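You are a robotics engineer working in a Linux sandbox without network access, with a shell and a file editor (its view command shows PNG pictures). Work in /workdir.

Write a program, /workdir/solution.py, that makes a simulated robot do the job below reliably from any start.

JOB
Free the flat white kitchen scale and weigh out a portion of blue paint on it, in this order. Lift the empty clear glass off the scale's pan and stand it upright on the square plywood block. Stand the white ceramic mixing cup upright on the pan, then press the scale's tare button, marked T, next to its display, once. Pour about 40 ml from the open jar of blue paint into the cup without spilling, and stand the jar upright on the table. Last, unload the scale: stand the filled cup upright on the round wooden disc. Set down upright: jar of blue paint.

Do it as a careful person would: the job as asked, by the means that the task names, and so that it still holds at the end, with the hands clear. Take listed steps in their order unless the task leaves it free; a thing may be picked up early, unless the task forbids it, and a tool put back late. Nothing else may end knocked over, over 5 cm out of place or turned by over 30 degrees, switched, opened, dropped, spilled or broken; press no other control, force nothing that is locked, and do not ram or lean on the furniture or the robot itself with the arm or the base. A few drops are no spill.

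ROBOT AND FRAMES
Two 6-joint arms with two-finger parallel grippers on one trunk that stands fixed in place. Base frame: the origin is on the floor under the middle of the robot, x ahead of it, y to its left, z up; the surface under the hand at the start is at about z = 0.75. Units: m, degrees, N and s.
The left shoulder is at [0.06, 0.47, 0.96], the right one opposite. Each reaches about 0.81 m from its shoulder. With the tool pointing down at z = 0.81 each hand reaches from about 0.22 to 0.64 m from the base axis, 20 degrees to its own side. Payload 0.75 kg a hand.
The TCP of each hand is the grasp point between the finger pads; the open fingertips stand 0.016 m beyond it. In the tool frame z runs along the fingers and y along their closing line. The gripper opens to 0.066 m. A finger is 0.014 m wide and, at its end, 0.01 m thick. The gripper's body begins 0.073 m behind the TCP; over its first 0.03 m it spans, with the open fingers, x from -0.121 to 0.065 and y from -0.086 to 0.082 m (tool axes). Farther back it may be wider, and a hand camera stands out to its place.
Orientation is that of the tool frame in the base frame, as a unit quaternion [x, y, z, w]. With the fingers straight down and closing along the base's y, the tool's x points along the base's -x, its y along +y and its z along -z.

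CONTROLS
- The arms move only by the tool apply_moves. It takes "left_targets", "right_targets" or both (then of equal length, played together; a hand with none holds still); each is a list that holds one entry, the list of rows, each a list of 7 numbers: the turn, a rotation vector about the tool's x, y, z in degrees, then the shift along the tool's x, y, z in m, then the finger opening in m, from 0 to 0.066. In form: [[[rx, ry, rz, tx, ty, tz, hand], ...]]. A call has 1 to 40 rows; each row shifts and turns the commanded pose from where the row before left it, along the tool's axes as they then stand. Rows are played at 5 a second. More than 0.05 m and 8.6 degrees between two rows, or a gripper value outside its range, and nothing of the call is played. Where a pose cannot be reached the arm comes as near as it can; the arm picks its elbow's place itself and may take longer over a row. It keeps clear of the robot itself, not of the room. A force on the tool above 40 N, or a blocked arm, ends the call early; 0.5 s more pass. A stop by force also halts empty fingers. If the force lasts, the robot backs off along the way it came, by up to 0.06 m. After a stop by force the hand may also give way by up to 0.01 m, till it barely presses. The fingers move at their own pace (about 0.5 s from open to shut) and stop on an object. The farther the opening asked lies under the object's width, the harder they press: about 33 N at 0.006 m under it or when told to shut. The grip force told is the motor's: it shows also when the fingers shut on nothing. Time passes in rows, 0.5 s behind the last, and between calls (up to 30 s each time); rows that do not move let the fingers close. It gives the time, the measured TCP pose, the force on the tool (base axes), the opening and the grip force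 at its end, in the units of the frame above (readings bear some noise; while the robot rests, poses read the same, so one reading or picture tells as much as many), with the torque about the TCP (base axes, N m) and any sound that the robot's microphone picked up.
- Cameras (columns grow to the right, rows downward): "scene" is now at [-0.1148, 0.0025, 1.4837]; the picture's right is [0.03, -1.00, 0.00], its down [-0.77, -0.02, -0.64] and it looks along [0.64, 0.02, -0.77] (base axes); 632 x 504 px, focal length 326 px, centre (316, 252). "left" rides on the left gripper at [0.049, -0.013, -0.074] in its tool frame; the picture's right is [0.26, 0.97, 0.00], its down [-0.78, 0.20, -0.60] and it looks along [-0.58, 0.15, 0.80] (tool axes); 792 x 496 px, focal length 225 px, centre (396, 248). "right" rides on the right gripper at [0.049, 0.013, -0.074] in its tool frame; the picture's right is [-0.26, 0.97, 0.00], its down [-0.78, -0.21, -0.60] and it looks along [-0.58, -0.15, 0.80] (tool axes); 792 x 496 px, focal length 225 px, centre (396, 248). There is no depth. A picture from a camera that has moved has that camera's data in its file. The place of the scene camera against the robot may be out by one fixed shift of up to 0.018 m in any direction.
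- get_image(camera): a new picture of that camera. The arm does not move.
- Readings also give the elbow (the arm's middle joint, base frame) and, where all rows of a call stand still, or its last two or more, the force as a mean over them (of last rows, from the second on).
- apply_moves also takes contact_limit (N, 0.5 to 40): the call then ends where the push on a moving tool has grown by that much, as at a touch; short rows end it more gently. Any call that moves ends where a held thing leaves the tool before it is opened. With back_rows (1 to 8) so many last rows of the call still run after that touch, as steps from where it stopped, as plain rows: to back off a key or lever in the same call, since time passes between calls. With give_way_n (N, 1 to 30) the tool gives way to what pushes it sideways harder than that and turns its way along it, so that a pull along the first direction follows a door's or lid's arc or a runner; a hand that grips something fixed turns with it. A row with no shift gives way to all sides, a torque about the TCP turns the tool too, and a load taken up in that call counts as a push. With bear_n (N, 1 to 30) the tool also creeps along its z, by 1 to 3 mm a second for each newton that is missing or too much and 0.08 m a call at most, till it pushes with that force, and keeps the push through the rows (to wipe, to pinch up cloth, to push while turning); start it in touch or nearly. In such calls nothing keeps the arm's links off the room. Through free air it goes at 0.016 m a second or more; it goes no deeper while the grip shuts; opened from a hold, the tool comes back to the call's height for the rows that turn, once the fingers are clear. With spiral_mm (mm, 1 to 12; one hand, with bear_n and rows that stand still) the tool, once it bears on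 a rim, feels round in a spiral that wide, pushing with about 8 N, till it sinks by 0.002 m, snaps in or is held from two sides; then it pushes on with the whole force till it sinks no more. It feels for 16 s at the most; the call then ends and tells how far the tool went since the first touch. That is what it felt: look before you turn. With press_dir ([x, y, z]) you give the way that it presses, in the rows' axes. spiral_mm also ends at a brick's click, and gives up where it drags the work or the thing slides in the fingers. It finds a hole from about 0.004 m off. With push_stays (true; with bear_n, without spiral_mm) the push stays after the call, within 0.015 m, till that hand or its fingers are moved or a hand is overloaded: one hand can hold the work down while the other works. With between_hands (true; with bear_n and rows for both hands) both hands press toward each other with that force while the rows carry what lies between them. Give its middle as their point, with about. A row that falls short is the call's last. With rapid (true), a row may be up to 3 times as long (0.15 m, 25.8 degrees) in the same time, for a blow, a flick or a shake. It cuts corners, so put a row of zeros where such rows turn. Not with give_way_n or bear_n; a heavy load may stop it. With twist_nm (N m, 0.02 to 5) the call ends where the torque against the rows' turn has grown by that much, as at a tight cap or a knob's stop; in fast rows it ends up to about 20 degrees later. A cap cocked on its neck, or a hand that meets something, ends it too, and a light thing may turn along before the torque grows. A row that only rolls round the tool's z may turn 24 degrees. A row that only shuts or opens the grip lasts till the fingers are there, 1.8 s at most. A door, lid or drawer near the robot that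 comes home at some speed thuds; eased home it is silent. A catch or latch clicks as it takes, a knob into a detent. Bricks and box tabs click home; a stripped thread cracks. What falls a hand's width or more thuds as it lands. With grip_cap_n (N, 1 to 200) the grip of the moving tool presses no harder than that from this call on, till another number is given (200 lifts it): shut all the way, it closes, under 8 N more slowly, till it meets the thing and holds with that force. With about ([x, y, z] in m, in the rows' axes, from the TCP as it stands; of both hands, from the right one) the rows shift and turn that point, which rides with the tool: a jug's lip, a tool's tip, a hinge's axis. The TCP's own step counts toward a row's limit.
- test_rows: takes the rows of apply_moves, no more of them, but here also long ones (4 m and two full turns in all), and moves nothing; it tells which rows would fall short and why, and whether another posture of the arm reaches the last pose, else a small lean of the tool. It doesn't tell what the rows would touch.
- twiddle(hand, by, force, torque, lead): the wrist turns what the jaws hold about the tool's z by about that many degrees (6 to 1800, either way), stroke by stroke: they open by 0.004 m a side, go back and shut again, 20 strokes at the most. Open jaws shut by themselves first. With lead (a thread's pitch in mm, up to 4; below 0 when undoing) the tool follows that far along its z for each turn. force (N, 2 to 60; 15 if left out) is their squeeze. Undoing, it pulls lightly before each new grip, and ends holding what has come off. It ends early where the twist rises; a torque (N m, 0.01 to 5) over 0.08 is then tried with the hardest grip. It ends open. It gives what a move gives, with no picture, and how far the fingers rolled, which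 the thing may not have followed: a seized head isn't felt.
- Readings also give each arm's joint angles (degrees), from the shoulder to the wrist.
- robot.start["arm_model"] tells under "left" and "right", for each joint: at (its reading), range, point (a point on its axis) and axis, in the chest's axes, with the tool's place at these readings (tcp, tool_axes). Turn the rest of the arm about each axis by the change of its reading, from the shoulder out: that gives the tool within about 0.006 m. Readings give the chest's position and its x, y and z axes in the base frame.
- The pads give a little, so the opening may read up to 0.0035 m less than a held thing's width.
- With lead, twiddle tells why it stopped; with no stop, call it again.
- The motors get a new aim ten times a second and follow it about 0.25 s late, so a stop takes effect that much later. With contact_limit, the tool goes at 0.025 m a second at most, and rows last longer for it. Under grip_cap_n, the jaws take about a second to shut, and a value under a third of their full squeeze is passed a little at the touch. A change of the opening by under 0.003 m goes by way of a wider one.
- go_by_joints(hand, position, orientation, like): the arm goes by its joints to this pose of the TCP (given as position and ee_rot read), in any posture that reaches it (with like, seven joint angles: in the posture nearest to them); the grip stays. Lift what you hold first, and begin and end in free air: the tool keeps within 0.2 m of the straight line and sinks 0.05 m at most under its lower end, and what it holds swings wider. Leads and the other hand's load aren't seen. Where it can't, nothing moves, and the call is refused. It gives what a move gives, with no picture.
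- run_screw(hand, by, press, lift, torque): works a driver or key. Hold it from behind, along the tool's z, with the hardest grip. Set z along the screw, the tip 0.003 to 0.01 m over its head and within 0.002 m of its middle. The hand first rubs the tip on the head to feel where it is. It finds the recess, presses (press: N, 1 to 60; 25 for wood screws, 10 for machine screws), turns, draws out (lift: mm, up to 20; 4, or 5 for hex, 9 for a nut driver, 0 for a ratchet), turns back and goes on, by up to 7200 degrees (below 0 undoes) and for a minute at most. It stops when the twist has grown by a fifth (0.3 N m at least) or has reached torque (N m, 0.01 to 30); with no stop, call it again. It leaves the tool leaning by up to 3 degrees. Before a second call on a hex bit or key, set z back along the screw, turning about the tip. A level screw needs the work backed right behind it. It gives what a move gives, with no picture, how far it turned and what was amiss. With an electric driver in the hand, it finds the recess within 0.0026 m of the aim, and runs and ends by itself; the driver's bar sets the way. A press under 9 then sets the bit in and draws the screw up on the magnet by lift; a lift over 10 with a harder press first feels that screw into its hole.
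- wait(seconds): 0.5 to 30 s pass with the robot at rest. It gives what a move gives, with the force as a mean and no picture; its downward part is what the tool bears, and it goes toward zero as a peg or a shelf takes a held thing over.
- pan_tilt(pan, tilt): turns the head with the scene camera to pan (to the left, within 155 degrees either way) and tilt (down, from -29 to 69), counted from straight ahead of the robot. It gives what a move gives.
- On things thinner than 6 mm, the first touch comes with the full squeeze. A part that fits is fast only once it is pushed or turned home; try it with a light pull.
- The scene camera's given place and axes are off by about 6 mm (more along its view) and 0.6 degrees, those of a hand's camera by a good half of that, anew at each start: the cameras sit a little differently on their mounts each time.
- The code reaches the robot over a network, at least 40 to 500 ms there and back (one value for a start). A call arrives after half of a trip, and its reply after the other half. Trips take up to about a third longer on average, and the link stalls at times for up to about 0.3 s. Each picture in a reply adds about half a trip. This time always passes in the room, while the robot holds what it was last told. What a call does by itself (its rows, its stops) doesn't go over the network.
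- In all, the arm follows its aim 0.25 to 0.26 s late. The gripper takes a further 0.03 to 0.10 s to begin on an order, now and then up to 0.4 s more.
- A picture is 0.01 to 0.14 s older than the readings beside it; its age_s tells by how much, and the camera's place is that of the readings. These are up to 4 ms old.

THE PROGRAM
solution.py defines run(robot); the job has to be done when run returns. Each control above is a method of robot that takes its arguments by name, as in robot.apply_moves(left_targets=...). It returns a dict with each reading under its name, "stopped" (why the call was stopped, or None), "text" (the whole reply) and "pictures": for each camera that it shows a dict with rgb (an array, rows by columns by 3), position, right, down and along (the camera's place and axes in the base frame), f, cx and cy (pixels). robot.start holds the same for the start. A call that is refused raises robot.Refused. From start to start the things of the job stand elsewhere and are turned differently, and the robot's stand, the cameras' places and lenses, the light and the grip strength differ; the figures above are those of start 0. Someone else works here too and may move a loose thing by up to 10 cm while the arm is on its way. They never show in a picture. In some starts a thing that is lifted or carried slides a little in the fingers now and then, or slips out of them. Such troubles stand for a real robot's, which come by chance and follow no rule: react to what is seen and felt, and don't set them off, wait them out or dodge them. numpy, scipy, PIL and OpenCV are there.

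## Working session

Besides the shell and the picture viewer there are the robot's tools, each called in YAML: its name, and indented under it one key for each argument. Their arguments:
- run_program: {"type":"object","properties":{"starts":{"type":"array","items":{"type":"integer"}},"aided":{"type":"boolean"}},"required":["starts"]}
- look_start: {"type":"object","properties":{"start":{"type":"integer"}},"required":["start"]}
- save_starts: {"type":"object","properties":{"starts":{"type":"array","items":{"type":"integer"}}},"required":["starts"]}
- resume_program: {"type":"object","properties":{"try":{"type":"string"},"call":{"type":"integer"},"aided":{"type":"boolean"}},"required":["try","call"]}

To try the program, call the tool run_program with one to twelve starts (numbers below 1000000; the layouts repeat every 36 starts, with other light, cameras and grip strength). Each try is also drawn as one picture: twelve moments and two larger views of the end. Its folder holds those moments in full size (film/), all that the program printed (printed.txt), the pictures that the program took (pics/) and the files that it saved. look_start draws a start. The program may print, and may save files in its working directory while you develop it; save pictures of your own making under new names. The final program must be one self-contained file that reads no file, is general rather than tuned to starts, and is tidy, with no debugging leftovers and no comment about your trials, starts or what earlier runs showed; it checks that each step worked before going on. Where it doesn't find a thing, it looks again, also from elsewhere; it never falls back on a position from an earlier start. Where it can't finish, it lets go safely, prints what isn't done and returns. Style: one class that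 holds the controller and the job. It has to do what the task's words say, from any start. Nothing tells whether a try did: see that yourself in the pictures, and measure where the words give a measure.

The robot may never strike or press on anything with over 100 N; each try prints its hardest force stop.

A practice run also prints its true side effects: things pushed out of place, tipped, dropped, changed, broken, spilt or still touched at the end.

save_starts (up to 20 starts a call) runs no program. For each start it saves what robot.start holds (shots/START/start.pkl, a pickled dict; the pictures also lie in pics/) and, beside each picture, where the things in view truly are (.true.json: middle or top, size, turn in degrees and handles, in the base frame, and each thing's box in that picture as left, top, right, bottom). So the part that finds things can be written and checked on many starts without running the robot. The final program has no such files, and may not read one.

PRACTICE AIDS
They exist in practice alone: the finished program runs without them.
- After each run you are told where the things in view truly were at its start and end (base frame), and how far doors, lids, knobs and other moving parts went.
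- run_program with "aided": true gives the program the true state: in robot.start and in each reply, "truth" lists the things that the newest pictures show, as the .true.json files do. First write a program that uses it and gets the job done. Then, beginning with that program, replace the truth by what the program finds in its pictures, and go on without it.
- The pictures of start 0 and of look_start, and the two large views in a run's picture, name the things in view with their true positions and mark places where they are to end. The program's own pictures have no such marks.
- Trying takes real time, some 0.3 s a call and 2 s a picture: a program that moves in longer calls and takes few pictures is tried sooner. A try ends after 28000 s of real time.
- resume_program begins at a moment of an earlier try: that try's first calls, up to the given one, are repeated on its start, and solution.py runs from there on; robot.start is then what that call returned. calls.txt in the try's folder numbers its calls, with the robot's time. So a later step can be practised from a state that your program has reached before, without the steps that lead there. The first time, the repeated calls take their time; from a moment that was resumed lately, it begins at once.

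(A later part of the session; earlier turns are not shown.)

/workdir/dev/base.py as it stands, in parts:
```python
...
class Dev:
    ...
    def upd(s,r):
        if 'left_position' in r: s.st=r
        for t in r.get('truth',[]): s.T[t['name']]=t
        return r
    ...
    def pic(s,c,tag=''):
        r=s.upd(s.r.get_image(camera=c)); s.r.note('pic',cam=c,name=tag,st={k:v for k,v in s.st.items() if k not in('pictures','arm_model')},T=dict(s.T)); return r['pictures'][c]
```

View /tmp/m.png

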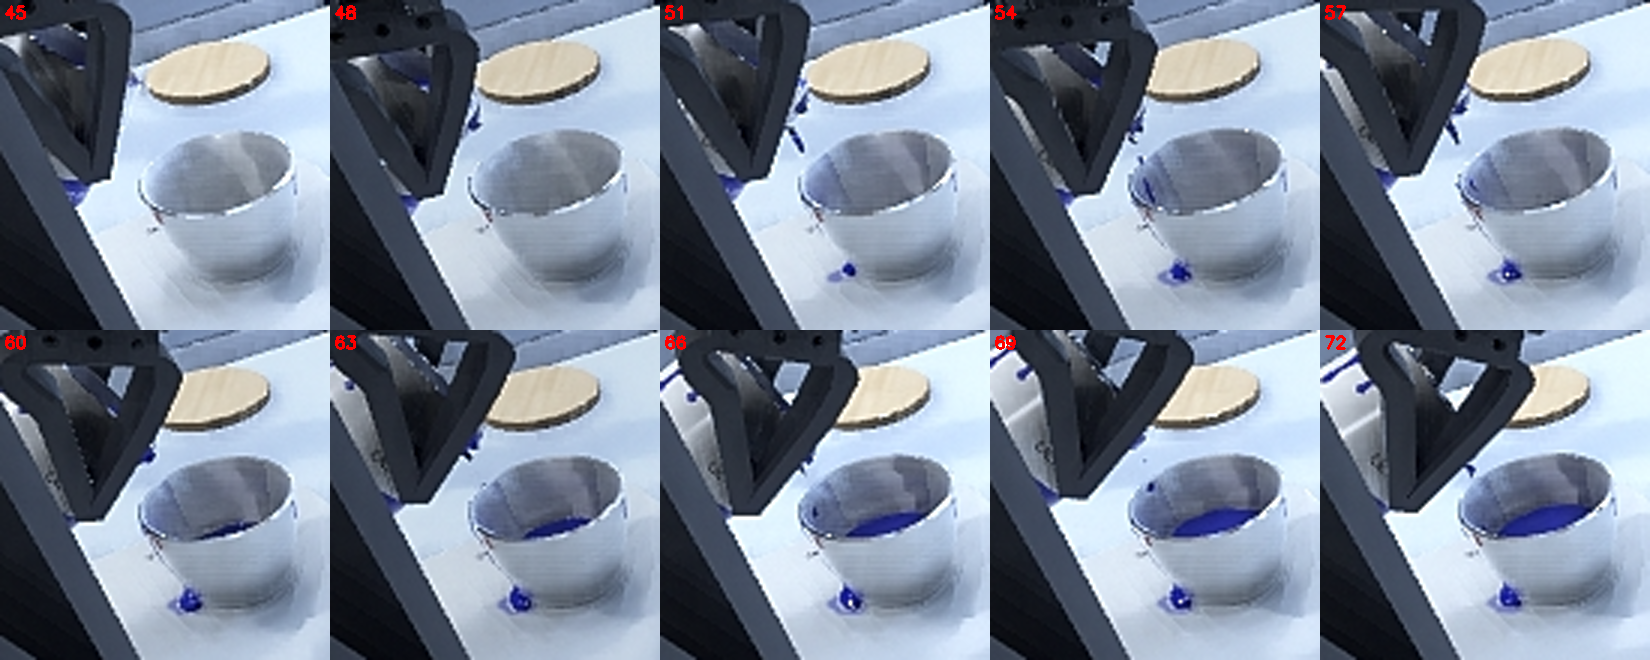

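```bash
cd /workdir
cat > job.py <<'E'
"""Frees the kitchen scale, tares it with the mixing cup and weighs out blue paint."""
from itertools import product

import cv2
import numpy as np
from scipy.ndimage import gaussian_filter, map_coordinates
from scipy.spatial.transform import Rotation

PORTION_G = 40.0
TABLE = 0.75
UP = np.array([0.0, 0.0, 1.0])
OPEN = 0.066

# The arms: shoulders, link lengths, the elbow's built-in bend and the joint ranges that are used.
SHOULDER = {"left": np.array([0.06, 0.47, 0.96]), "right": np.array([0.06, -0.47, 0.96])}
UPPER_ARM, FOREARM, HAND, BEND = 0.3059, 0.300, 0.1997, 11.3
JOINT_MIN = np.array([-120.0, -40.0, 24.0, -105.0, 10.0, -160.0])
JOINT_MAX = np.array([120.0, 67.5, 156.0, 105.0, 120.0, 160.0])
DECK_EDGE, DECK_TOP = 0.17, 0.85

# Each thing as an upright prism: half sides of its core, rounding radius and height.
SHAPE = {
    "scale": (0.073, 0.098, 0.012, 0.018),
    "block": (0.050, 0.050, 0.0, 0.018),
    "disc": (0.0, 0.0, 0.050, 0.009),
    "jar": (0.0, 0.0, 0.0275, 0.062),
    "glass": (0.0, 0.0, 0.025, 0.058),
    "cup": (0.0, 0.0, 0.037, 0.053),
}
SUPPORTS = ("scale", "block", "disc")
MOUTH = {"jar": 0.0243, "glass": 0.0239, "cup": 0.0335}
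# The scale's parts, from the middle of its foot.
PAN = np.array([0.0, 0.018, 0.018])
BUTTON = np.array([0.055, -0.086, 0.021])
DISPLAY = np.array([0.0, -0.0862, 0.0185])
DISPLAY_HALF = (0.0298, 0.0117)

# How a thing is held: the TCP's height over its foot and distance from its axis, the wall's slope,
# the opening for the approach and the range of openings that mean a hold. The cup is wider than
# the gripper, so its wall is pinched.
GRIP = {
    "glass": dict(height=0.036, aside=0.0, slope=0.0, opening=OPEN, hold=(0.040, 0.054)),
    "jar": dict(height=0.038, aside=0.0, slope=0.0, opening=OPEN, hold=(0.047, 0.058)),
    "cup": dict(height=0.050, aside=0.0345, slope=9.0, opening=0.036, hold=(0.001, 0.010)),
}

# The display's glyphs, row by row, as ink from 0 to 9.
GLYPHS = {}


def turn(axis, degrees):
    """Rotation matrix about the x (0), y (1) or z (2) axis."""
    c, s = np.cos(np.radians(degrees)), np.sin(np.radians(degrees))
    i, j = (axis + 1) % 3, (axis + 2) % 3
    matrix = np.eye(3)
    matrix[i, i], matrix[i, j], matrix[j, i], matrix[j, j] = c, -s, s, c
    return matrix


def from_vector(degrees):
    return Rotation.from_rotvec(degrees, degrees=True).as_matrix()


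def to_vector(matrix):
    return Rotation.from_matrix(matrix).as_rotvec(degrees=True)


def attitude(heading, lean, slope=0.0):
    """Tool axes pointing down, leant forward along the heading and sloped to its left."""
    return turn(2, heading) @ turn(0, slope) @ turn(1, -lean) @ np.diag([-1.0, 1.0, -1.0])


def ring(count):
    angles = np.arange(count) * 2 * np.pi / count
    return np.stack([np.cos(angles), np.sin(angles), np.zeros(count)], axis=1)


def rectangle(half_x, half_y, count):
    """Points along a rectangle's sides, and the outward direction at each."""
    outward = np.repeat(ring(4), count, axis=0)
    along = np.tile(np.linspace(-0.8, 0.8, count), 4)[:, None] * np.cross(UP, outward)
    return (outward + along) * [half_x, half_y, 0.0], outward


def project(camera, points):
    local = (points - camera["position"]) @ camera["axes"]
    return local[..., :2] / np.maximum(local[..., 2:], 1e-3) * camera["f"] + camera["centre"]


def sample(image, pixels, order=1, outside=0.0):
    return map_coordinates(image, [pixels[..., 1] - 0.5, pixels[..., 0] - 0.5], order=order, cval=outside)


class PaintWeigher:
    """Controller and job.

    A Kalman filter holds the places of the things together with the errors of the cameras and of
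    the joint readings; outlines matched in each picture update it. Poses are pairs of a position
    and a rotation matrix, and are true poses unless they are called readings or commands.
    """

    def __init__(self, robot):
        self.robot = robot
        self.reply = robot.start
        self.command = {hand: self.reading(hand) for hand in SHOULDER}
        self.trim = {hand: np.zeros(3) for hand in SHOULDER}
        self.opening = dict.fromkeys(SHOULDER, OPEN)
        self.parked = dict.fromkeys(SHOULDER, False)
        self.mount = {hand: np.zeros(3) for hand in SHOULDER}
        self.floor = {}
        self.held = None
        self.spread = {name: [0.03, 0.03, 10.0] for name in SHAPE}
        self.spread["scene"] = [0.010] * 3 + [0.6] * 3
        for hand in SHOULDER:
            self.spread[hand + " joints"] = [1.2, 0.8, 0.8, 3.0, 3.0, 4.0]
            self.spread[hand + " camera"] = [0.0005] * 3 + [0.3] * 3
            self.spread[hand + " play"] = [0.0015] * 3 + [0.5] * 3
        ends = np.cumsum([len(spread) for spread in self.spread.values()])
        self.at = {key: slice(end - len(self.spread[key]), end) for key, end in zip(self.spread, ends)}
        self.state = np.zeros(ends[-1])
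        self.covariance = np.diag(np.concatenate(list(self.spread.values())) ** 2)

    # ---- Kinematics ----

    @staticmethod
    def joints(hand, pose):
        """Joint angles for a pose, elbow up; a pose too far away gives the stretched arm."""
        wrist = pose[0] - HAND * pose[1][:, 2] - SHOULDER[hand]
        span = min(np.linalg.norm(wrist), UPPER_ARM + FOREARM - 1e-6)
        waist = np.degrees(np.arctan2(wrist[1], wrist[0]))
        slant = np.degrees(np.arctan2(np.hypot(*wrist[:2]), wrist[2]))
        upper = slant - np.degrees(np.arccos((UPPER_ARM**2 + span**2 - FOREARM**2) / (2 * UPPER_ARM * span)))
        fore = slant + np.degrees(np.arccos((FOREARM**2 + span**2 - UPPER_ARM**2) / (2 * FOREARM * span)))
        m = (turn(2, waist) @ turn(1, fore)).T @ pose[1]
        twist = np.arctan2(m[1, 2], m[0, 2]), np.arccos(np.clip(m[2, 2], -1, 1)), np.arctan2(m[2, 1], -m[2, 0])
        return np.array([waist, upper - BEND, fore - upper + BEND, *np.degrees(twist)])

    @staticmethod
    def forward(hand, q):
        upper, fore = turn(2, q[0]) @ turn(1, q[1] + BEND), turn(2, q[0]) @ turn(1, q[1] + q[2])
        tool = fore @ turn(2, q[3]) @ turn(1, q[4]) @ turn(2, q[5])
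        return SHOULDER[hand] + UPPER_ARM * upper[:, 2] + FOREARM * fore[:, 2] + HAND * tool[:, 2], tool

    def reading(self, hand):
        return np.array(self.reply[hand + "_position"]), Rotation.from_quat(self.reply[hand + "_ee_rot"]).as_matrix()

    def corrected(self, hand, pose, state, sign=1):
        """The true pose for a reading, or with sign -1 the reading for a true pose."""
        q, play = self.joints(hand, pose), sign * state[self.at[hand + " play"]]
        position, axes = self.forward(hand, q + sign * state[self.at[hand + " joints"]])
        return pose[0] + position - self.forward(hand, q)[0] + play[:3], from_vector(play[3:]) @ axes

    def pose(self, hand):
        return self.corrected(hand, self.reading(hand), self.state)

    def leeway(self, hand, pose):
        """Degrees left to the nearest end of a joint's range; negative where the pose can't be taken."""
        q = self.joints(hand, pose) - self.state[self.at[hand + " joints"]]
        return min((q - JOINT_MIN).min(), (JOINT_MAX - q).min())

    @staticmethod
    def bearing(hand, point):
        return np.degrees(np.arctan2(point[1] - SHOULDER[hand][1], point[0] - SHOULDER[hand][0]))

    @staticmethod
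    def between(start, end, fractions):
        twist = to_vector(end[1] @ start[1].T)
        return [(start[0] + t * (end[0] - start[0]), from_vector(t * twist) @ start[1]) for t in fractions]

    # ---- The map ----

    def place(self, name, local=(0.0, 0.0, 0.0)):
        """Base coordinates of points given from the middle of a thing's foot."""
        x, y, yaw = self.state[self.at[name]]
        return np.asarray(local) @ turn(2, yaw).T + [x, y, self.floor[name]]

    def seat(self, support):
        """Where a thing is to stand on a support."""
        return self.place(support, PAN if support == "scale" else SHAPE[support][3] * UP)

    def margin(self, name, points):
        """Level distance of points from a thing's side, negative within it."""
        local = (points - self.place(name)) @ turn(2, self.state[self.at[name]][2])
        beyond = np.abs(local[..., :2]) - SHAPE[name][:2]
        return np.linalg.norm(np.maximum(beyond, 0), axis=-1) + np.minimum(beyond.max(axis=-1), 0) - SHAPE[name][2]

    def ground(self, points):
        """Height of the surface that a vessel would stand on at each point."""
        height = np.full(points.shape[:-1], TABLE)
        for name in SUPPORTS:
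            if name in self.floor:
                height[self.margin(name, points) < 0] = TABLE + SHAPE[name][3]
        return height

    def loosen(self, key, kept=0.0):
        """Lets the filter forget a part of its state, all but the share that is kept."""
        part = self.at[key]
        self.state[part] *= kept
        self.covariance[part] *= kept
        self.covariance[:, part] *= kept
        self.covariance[part, part] += (1 - kept**2) * np.diag(np.square(self.spread[key]))

    def enter(self, name, spot):
        """Puts a thing on the map anew at x, y and yaw."""
        self.loosen(name)
        self.state[self.at[name]] = spot
        self.floor[name] = TABLE if name in SUPPORTS else float(self.ground(np.array([spot]))[0])

    def clearance(self, points, ignore=()):
        """Least distance of points from the deck and from the things on the map."""
        gaps = [(points[..., 0] - DECK_EDGE, points[..., 2] - DECK_TOP)]
        gaps += [(self.margin(name, points), points[..., 2] - floor - SHAPE[name][3])
                 for name, floor in self.floor.items() if name not in ignore]
        return min((np.hypot(np.maximum(a, 0), np.maximum(b, 0)) + np.minimum(np.maximum(a, b), 0)).min()
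                   for a, b in gaps)

    @staticmethod
    def gripper(pose, opening):
        """Points on the gripper's body and fingers."""
        body = np.stack(np.meshgrid(np.linspace(-0.121, 0.065, 10), np.linspace(-0.086, 0.086, 9), [-0.073, -0.103]), -1)
        fingers = [(0.0, side * (opening / 2 + out), z) for side in (-1, 1)
                   for out, z in ((0.006, 0.016), (0.016, -0.005), (0.026, -0.025), (0.04, -0.045))]
        return np.vstack([body.reshape(-1, 3), fingers]) @ pose[1].T + pose[0]

    def load(self, pose):
        """Points round the foot and the rim of the held thing, with the tool at this pose."""
        _, _, radius, height = SHAPE[self.held["name"]]
        local = np.vstack([radius * ring(12), radius * ring(12) + height * UP])
        return (local @ self.held["axes"].T + self.held["foot"]) @ pose[1].T + pose[0]

    # ---- Seeing ----

    def view(self, name):
        """A new picture, with the channels in which outlines are sought."""
        picture = self.robot.get_image(camera=name)["pictures"][name]
        return self.prepare(name, picture)

    def prepare(self, name, picture):
        rgb = gaussian_filter(picture["rgb"].astype(np.float32), (0.6, 0.6, 0))
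        log = np.log(rgb + 8)
        view = dict(name=name, rgb=rgb, f=picture["f"], centre=np.array([picture["cx"], picture["cy"]]),
                    position=np.array(picture["position"]),
                    axes=np.array([picture["right"], picture["down"], picture["along"]]).T,
                    red=log[..., 0], blue=log[..., 2], wood=log[..., 2] - log[..., 0], line=log[..., 1])
        bright = rgb.max(axis=2)
        size = 5 if name == "scene" else 11
        dark = cv2.morphologyEx((bright < 0.4 * np.percentile(bright, 85)).astype(np.uint8), cv2.MORPH_OPEN,
                                np.ones((size, size), np.uint8))
        labels = cv2.connectedComponents(dark)[1]
        outer = np.concatenate([labels[0], labels[-1], labels[:, 0], labels[:, -1]])
        hidden = np.isin(labels, outer[outer > 0]).astype(np.uint8)
        hidden[[0, -1]] = hidden[:, [0, -1]] = 1
        if name in SHOULDER:
            view["reading"] = self.reading(name)
        if self.held and self.held["name"] != "glass":
            outline = project(self.camera(view, self.state), self.load(self.pose(self.held["hand"])))
            cv2.fillConvexPoly(hidden, cv2.convexHull(np.clip(outline, -5000, 5000).astype(np.int32)), 1)
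        view["hidden"] = cv2.dilate(hidden, np.ones((size, size), np.uint8))
        return view

    def camera(self, view, state):
        """The camera of a picture, corrected by the errors in the state."""
        name, position, axes = view["name"], view["position"], view["axes"]
        if name == "scene":
            error = state[self.at["scene"]]
            return dict(view, position=position + error[:3], axes=from_vector(error[3:]) @ axes)
        error = state[self.at[name + " camera"]]
        read, true = view["reading"], self.corrected(name, view["reading"], state)
        return dict(view, position=true[0] + true[1] @ (read[1].T @ (position - read[0]) + self.mount[name] + error[:3]),
                    axes=true[1] @ from_vector(error[3:]) @ read[1].T @ axes)

    @staticmethod
    def outlines(name):
        """A thing's outlines: points, outward directions, side height, channel and clear contrast."""
        half_x, half_y, radius, height = SHAPE[name]
        if name == "scale":
            sides, outward = rectangle(*DISPLAY_HALF, 8)
            return [(sides + DISPLAY, outward, 0.0, "red", 0.10),
                    (0.008 * ring(12) + BUTTON, ring(12), 0.003, "red", 0.25)]
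        if name == "block":
            sides, outward = rectangle(half_x, half_y, 8)
            return [(sides + height * UP, outward, height, "wood", 0.12)]
        if name == "disc":
            return [(radius * ring(32) + height * UP, ring(32), height, "wood", 0.10)]
        channel, contrast = {"jar": ("red", 0.20), "glass": ("line", 0.10), "cup": ("blue", 0.06)}[name]
        return [(MOUTH[name] * ring(32) + height * UP, ring(32), 0.0, channel, contrast)]

    @staticmethod
    def lay_out(camera, outline, feet, yaw):
        """An outline's silhouette for each foot: its points, their pixels and the outward normals there."""
        points, outward = outline[0] @ turn(2, yaw).T + feet[..., None, :], outline[1] @ turn(2, yaw).T
        points[..., 2] -= outline[2] * (((camera["position"] - points) * outward).sum(axis=-1) > 0)
        pixels = project(camera, points)
        tangent = project(camera, points + 1e-3 * np.cross(UP, outward)) - pixels
        normals = tangent[..., ::-1] * [-1, 1] / (np.linalg.norm(tangent, axis=-1, keepdims=True) + 1e-9)
        return points, pixels, normals

    @staticmethod
    def response(view, channel, pixels, normals, width=1.0):
        """How much darker the inside of an edge is than its outside, or a line than both its sides."""
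        image = view[channel]
        if channel == "line":
            sides = [sample(image, pixels + side * (width + 1.5) * normals) for side in (-1, 1)]
            return np.minimum(*sides) - sample(image, pixels)
        return sample(image, pixels + width * normals) - sample(image, pixels - width * normals)

    def match(self, camera, name, feet, yaw):
        """For each foot, how well the thing's outlines fit the picture there, up to 1."""
        scores = []
        for outline in self.outlines(name):
            _, pixels, normals = self.lay_out(camera, outline, feet, yaw)
            shown = sample(camera["hidden"], pixels, 0, 1) == 0
            strength = np.clip(self.response(camera, outline[3], pixels, normals, 1.3) / outline[4], -0.5, 1.2)
            scores.append((strength * shown).sum(axis=-1) / np.maximum(shown.sum(axis=-1), 0.7 * shown.shape[-1]))
        return np.mean(scores, axis=0) / 1.2

    def track(self, camera, name, gate):
        """The best fit of a thing near its place on the map: score, and x, y and yaw."""
        foot, yaw = self.place(name), self.state[self.at[name]][2]
        depth = (foot + SHAPE[name][3] * UP - camera["position"]) @ camera["axes"][:, 2]
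        if depth < 0.04:
            return 0.0, None
        step = max(1.2 * depth / camera["f"], 0.001)
        offsets = np.arange(-gate, gate + step, step)
        feet = foot + np.stack(np.meshgrid(offsets, offsets, [0.0]), -1).reshape(-1, 3)
        swings = np.arange(-2, 3) * gate * 90 if name in ("scale", "block") else [0.0]
        pivot = DISPLAY * [1, 1, 0] if name == "scale" else np.zeros(3)
        best = (0.0, None)
        for swing in swings:
            turned = feet + (turn(2, yaw) - turn(2, yaw + swing)) @ pivot
            scores = self.match(camera, name, turned, yaw + swing)
            if scores.max() > best[0]:
                best = (scores.max(), np.r_[turned[scores.argmax(), :2], yaw + swing])
        return best

    def likely(self, camera, name, feet):
        """Which feet show the thing's colours; for the scale they stand for its button's foot."""
        rgb = camera["rgb"]
        table = project(camera, feet[::37])
        white = np.array([np.percentile(sample(rgb[..., c], table), 85) for c in range(3)])
        red, _, blue = np.moveaxis(rgb / white, 2, 0)
        wood, paint = red > 1.2 * blue, (blue > 1.7 * red) & (red < 0.45)
        grey = (blue > 0.3) & (blue < 0.9) & ~wood & ~paint

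        def share(mask, radius, height):
            points = feet[:, None] + radius * np.vstack([0.8 * ring(8), 0.35 * ring(4)]) + height * UP
            return sample(mask.astype(np.float32), project(camera, points), 0).mean(axis=1)

        height = SHAPE[name][3]
        if name == "scale":
            return (share(red < 0.7, 0.006, BUTTON[2]) > 0.4) & (share(red > 0.7, 0.045, height) > 0.55)
        if name in SUPPORTS:
            return share(wood, 0.055, height) > 0.5
        if name == "glass":
            return share(paint | (blue < 0.3), MOUTH[name], height) < 0.3
        painted, plain = share(paint, MOUTH[name], height), share(grey, MOUTH[name], height)
        if name == "jar":
            return (painted > 0.05) & (plain > 0.05)
        return (plain > 0.25) & (painted + plain > 0.45) & (share(blue < 0.3, MOUTH[name], height) < 0.2)

    def search(self, camera, name):
        """The best fit of a thing anywhere in the work area: score, and x, y and yaw."""
        grid = np.meshgrid(np.arange(0.16, 0.82, 0.003), np.arange(-0.42, 0.60, 0.003), [TABLE])
        feet = np.stack(grid, -1).reshape(-1, 3)
        if name not in SUPPORTS:
            feet[:, 2] = self.ground(feet)
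        feet = feet[self.likely(camera, name, feet)]
        if name not in SUPPORTS:
            for other in self.floor:
                if other != name and other not in SUPPORTS:
                    feet = feet[self.margin(other, feet) > 0.5 * SHAPE[name][2]]
        pivot = BUTTON * [1, 1, 0] if name == "scale" else np.zeros(3)
        best = (0.0, None)
        for yaw in {"scale": range(-180, 180, 3), "block": range(0, 90, 5)}.get(name, [0]) if len(feet) else []:
            turned = feet - turn(2, yaw) @ pivot
            scores = self.match(camera, name, turned, yaw)
            if scores.max() > best[0]:
                best = (scores.max(), np.r_[turned[scores.argmax(), :2], yaw])
        return best

    def measure(self, camera, name, spot, reach):
        """Edge points of a thing within some pixels of its outlines at x, y and yaw."""
        foot, offsets, found = np.array([*spot[:2], self.floor[name]]), np.arange(-reach, reach + 0.1, 0.2), []
        for outline in self.outlines(name):
            points, pixels, normals = self.lay_out(camera, outline, foot, spot[2])
            line = pixels[:, None] + offsets[:, None] * normals[:, None]
            strength = self.response(camera, outline[3], line, normals[:, None])
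            peak = strength.argmax(axis=1)
            pixels = line[np.arange(len(line)), peak]
            good = (strength.max(axis=1) > 0.4 * outline[4]) & (peak > 0) & (peak < len(offsets) - 1)
            good &= sample(camera["hidden"], pixels, 0, 1) == 0
            roughness = 0.002 if name == "cup" else 0.0007
            noise = np.hypot(0.8, roughness * camera["f"] / np.linalg.norm(points - camera["position"], axis=1))
            found.append(np.c_[(points - foot) @ turn(2, spot[2]), pixels, normals / noise[:, None]][good])
        return np.vstack(found)

    def fuse(self, view, spots, state):
        """State and covariance after a picture. A thing that disagrees with the rest counts as moved."""
        keys = ["scene"] if view["name"] == "scene" else [view["name"] + s for s in (" joints", " camera", " play")]
        active = np.r_[tuple(self.at[key] for key in keys + list(spots))]
        nudge = 1e-3 * np.concatenate(list(self.spread.values()))
        moved, state = dict.fromkeys(spots, 0.006), state.copy()
        for step, reach in enumerate((4.0, 4.0, 3.0, 2.0, 2.0, 2.0)):
            if step != 1:
                camera = self.camera(view, state)
                edges = {name: self.measure(camera, name, spot if step == 0 else state[self.at[name]], reach)
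                         for name, spot in spots.items()}

            def misfit(x):
                camera, parts = self.camera(view, x), []
                for name, edge in edges.items():
                    spot = x[self.at[name]]
                    points = edge[:, :3] @ turn(2, spot[2]).T + [*spot[:2], self.floor[name]]
                    parts.append(((project(camera, points) - edge[:, 3:5]) * edge[:, 5:]).sum(axis=1))
                return np.concatenate(parts)

            residual = misfit(state)
            jacobian = np.zeros((len(residual), len(state)))
            for i in active:
                jacobian[:, i] = (misfit(state + nudge * (np.arange(len(state)) == i)) - residual) / nudge[i]
            drift = np.zeros(len(state))
            for name in spots:
                drift[self.at[name]] = (moved[name] * np.array([1, 1, 500])) ** 2
            prior = np.linalg.inv(self.covariance + np.diag(drift))
            weights = np.ones(len(residual))
            for _ in range(4):
                covariance = np.linalg.inv(prior + (jacobian.T * weights) @ jacobian)
                change = covariance @ (prior @ (self.state - state) - (jacobian.T * weights) @ residual)
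                weights = 1 / (1 + (2 * (residual + jacobian @ change)) ** 2)
            state += change
            shift = drift * (prior @ (state - self.state))
            moved = {name: np.hypot(0.0005, np.linalg.norm(shift[self.at[name]] / [1, 1, 500])) for name in spots}
        return state, covariance

    def look(self, name, gate=0.018):
        """Updates the map from a new picture; returns the view, with the names of the things seen."""
        return self.digest(self.view(name), gate)

    def digest(self, view, gate):
        state, covariance = self.state, self.covariance
        for _ in range(1 if gate < 0.03 else 2):
            camera = self.camera(view, state)
            fits = {thing: self.track(camera, thing, gate) for thing in self.floor}
            spots = {thing: spot for thing, (score, spot) in fits.items() if score > 0.5}
            if spots:
                state, covariance = self.fuse(view, spots, state)
            gate = 0.018
        self.state, self.covariance = state, covariance
        view["seen"] = set(spots)
        return view

    def scan(self, wanted):
        """Looks with the head, all over the table for wanted things that have left their places."""
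        view = self.look("scene")
        camera, spots = self.camera(view, self.state), {}
        for name in SHAPE:
            if name in wanted and name not in view["seen"]:
                score, spot = self.search(camera, name)
                if score > 0.55:
                    self.enter(name, spot)
                    spots[name] = spot
        if spots:
            self.state, self.covariance = self.fuse(view, spots, self.state)
        view["seen"] |= set(spots)
        self.overview = view
        return view["seen"]

    def fit_mount(self, hand, view):
        """Finds the hand camera's true place on the gripper from the outlines of the open fingertips."""
        position, axes = view["reading"]
        camera = dict(view, position=axes.T @ (view["position"] - position), axes=axes.T @ view["axes"])
        corners = np.array([[0.011, 0.0087, 0.002], [0.009, 0.0, 0.016], [-0.0014, 0.0, 0.016], [-0.0034, 0.0, 0.002]])
        corners[:, 1] += self.reply[hand + "_width"] / 2
        along = np.repeat(np.diff(corners, axis=0), 6, axis=0)
        points = np.repeat(corners[:3], 6, axis=0) + np.tile(np.linspace(0.2, 0.8, 6), 3)[:, None] * along
        points, along = np.vstack([points, points * [1, -1, 1]]), np.vstack([along, along * [-1, 1, -1]])
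        camera["bright"] = view["rgb"].max(axis=2)
        shifts = 0.001 * np.array(list(product(range(-10, 11), repeat=3)))
        shift = np.zeros(3)
        for width, scale in ((2.0, 1.0), (1.0, 0.12)):
            trials = shift + scale * shifts
            pixels = project(camera, points - trials[:, None])
            tangent = project(camera, points - shift + 1e-3 * along) - project(camera, points - shift)
            normals = tangent[:, ::-1] * [-1, 1] / np.linalg.norm(tangent, axis=1, keepdims=True)
            shift = trials[self.response(camera, "bright", pixels, normals, width).sum(axis=1).argmax()]
        self.mount[hand] = shift
E
cat > dev/t_scene.py <<'E'
import sys,time; sys.path[:0]=['/workdir','/workdir/dev']
import job,pickle,json,numpy as np
from job import *
NM={'scale':'kitchen scale','block':'plywood block','disc':'wooden disc','jar':'jar of blue paint','glass':'spare rinse glass','cup':'mixing cup'}
class Fake:
    def __init__(s,d): s.start=d
    def get_image(s,camera): return s.start
if __name__=='__main__':
  for s in eval(sys.argv[1]):
    d=pickle.load(open(f'/workdir/shots/{s}/start.pkl','rb')); T={t['name']:t for c in('left','right','scene') for t in json.load(open(f'/workdir/shots/{s}/pics/000_{c}.true.json'))['things']}
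    j=PaintWeigher(Fake(d)); t0=time.time(); sc={}
    o=j.search
    def srch(c,n): r=o(c,n); sc[n]=r[0]; return r
    j.search=srch; seen=j.scan(SHAPE); t1=time.time()
    err=lambda n:np.linalg.norm(j.place(n)[:2]-T[NM[n]]['centre'][:2])*1000 if n in j.floor else -1
    a=' '.join(f"{n[0]}{sc[n]:.2f}/{err(n):.0f}" for n in SHAPE); b=''
    for h in SHOULDER:
        v=j.view(h); j.fit_mount(h,v); v=j.digest(v,0.045); b+=f" |{''.join(sorted(n[0] for n in v['seen']))} m{np.round(j.mount[h]*1000).astype(int)} q{np.round(j.state[j.at[h+' joints']][3:]).astype(int)}"
    print(s,a,b,' '.join(f'{err(n):.0f}' for n in SHAPE),f'{t1-t0:.1f}s {time.time()-t1:.1f}s')
E
python3 dev/t_scene.py "range(12)"
```

```text
0 s0.97/0 b1.00/5 d1.00/7 j0.96/6 g0.78/4 c1.00/8  |cdgjs m[ 2 -2 -2] q[-1  0  2] |bj m[-3 -2 -1] q[-3  0 -1] 13 13 15 16 11 10 20.2s 5.3s
1 s0.99/16 b1.00/12 d0.56/601 j0.96/14 g0.83/17 c0.99/614  |bgs m[ 1 -1  3] q[1 0 0] |bcj m[-6  2  4] q[-1  0  0] 10 6 609 10 10 605 21.0s 3.6s
2 s0.99/16 b1.00/15 d0.94/24 j1.00/22 g0.72/14 c1.00/14  |bcdgjs m[ 1  2 -4] q[0 0 0] |bcgj m[ 2  0 -2] q[-2 -2 -1] 14 16 20 17 12 11 18.7s 4.4s
3 s0.99/6 b1.00/1 d0.62/547 j1.00/2 g0.68/8 c1.00/14  |bcgj m[-2 -1 -2] q[-1  0 -3] |bj m[ 0 -1 -1] q[ 0 -1 -1] 4 6 549 3 3 3 19.9s 4.5s
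4 s1.00/13 b0.00/-1 d0.00/-1 j1.00/13 g0.86/14 c0.92/610  |gjs m[ 0 -3  2] q[-2  0  0] |cgj m[ 1 -2  2] q[0 1 3] 10 -1 -1 14 8 623 18.8s 2.7s
5 s1.00/7 b0.99/7 d0.75/19 j1.00/10 g0.82/9 c0.87/550  |cdgjs m[ 7 -3 -3] q[-2 -1  1] |bgjs m[1 2 3] q[-2  0  2] 10 8 18 12 9 545 19.0s 5.8s
6 s0.99/20 b1.00/22 d1.00/26 j1.00/362 g0.82/19 c1.00/18  |bcdgs m[-2  1  7] q[1 0 2] |bgj m[4 5 2] q[ 1  0 -3] 11 11 18 355 10 11 21.4s 3.9s
7 s1.00/19 b1.00/10 d1.00/29 j1.00/15 g0.74/19 c1.00/603  |dgs m[2 1 3] q[ 4 -2  1] |bcgj m[-2  0  2] q[-1 -2  1] 17 11 20 14 11 591 19.3s 4.9s
8 s1.00/9 b1.00/5 d1.00/14 j1.00/8 g0.68/9 c1.00/11  |cdgjs m[ 3 -1 -4] q[-2 -1 -3] |bgj m[ 1 -2 -2] q[-3  0  1] 8 10 13 9 7 6 17.7s 4.5s
9 s1.00/21 b1.00/10 d1.00/34 j1.00/15 g0.81/24 c1.00/29  |cdgs m[-2 -3  3] q[ 2  1 -4] |bgj m[ 0 -1  1] q[ 2 -1  6] 18 5 25 9 16 18 19.8s 4.4s
10 s0.99/11 b1.00/9 d1.00/26 j1.00/4 g0.64/558 c1.00/12  |bcdjs m[ 2  0 -3] q[-2  0 -1] |bj m[ 3 -1 -3] q[3 2 3] 9 12 17 6 558 6 19.1s 4.3s
11 s1.00/22 b0.00/-1 d0.00/-1 j1.00/21 g0.58/18 c0.90/9  |gjs m[ 0 -3 -8] q[-1 -2  3] |gj m[4 2 1] q[-3  2  0] 18 -1 -1 20 16 9 17.8s 3.3s
```

```bash
cd /workdir; ls; wc job.py dev/*.py
```

```text
dev
job.py
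pics
runs
shots
solution.py
start0
tab.py
  486  3054 25274 job.py
   22    74  1192 dev/aid.py
   59   202  3087 dev/base.py
  100   282  5844 dev/fit0.py
   13    31   707 dev/kin.py
   18    85  1153 dev/mont.py
   17    36   800 dev/rect.py
   19    96  1263 dev/t_scene.py
  734  3860 39320 total
```

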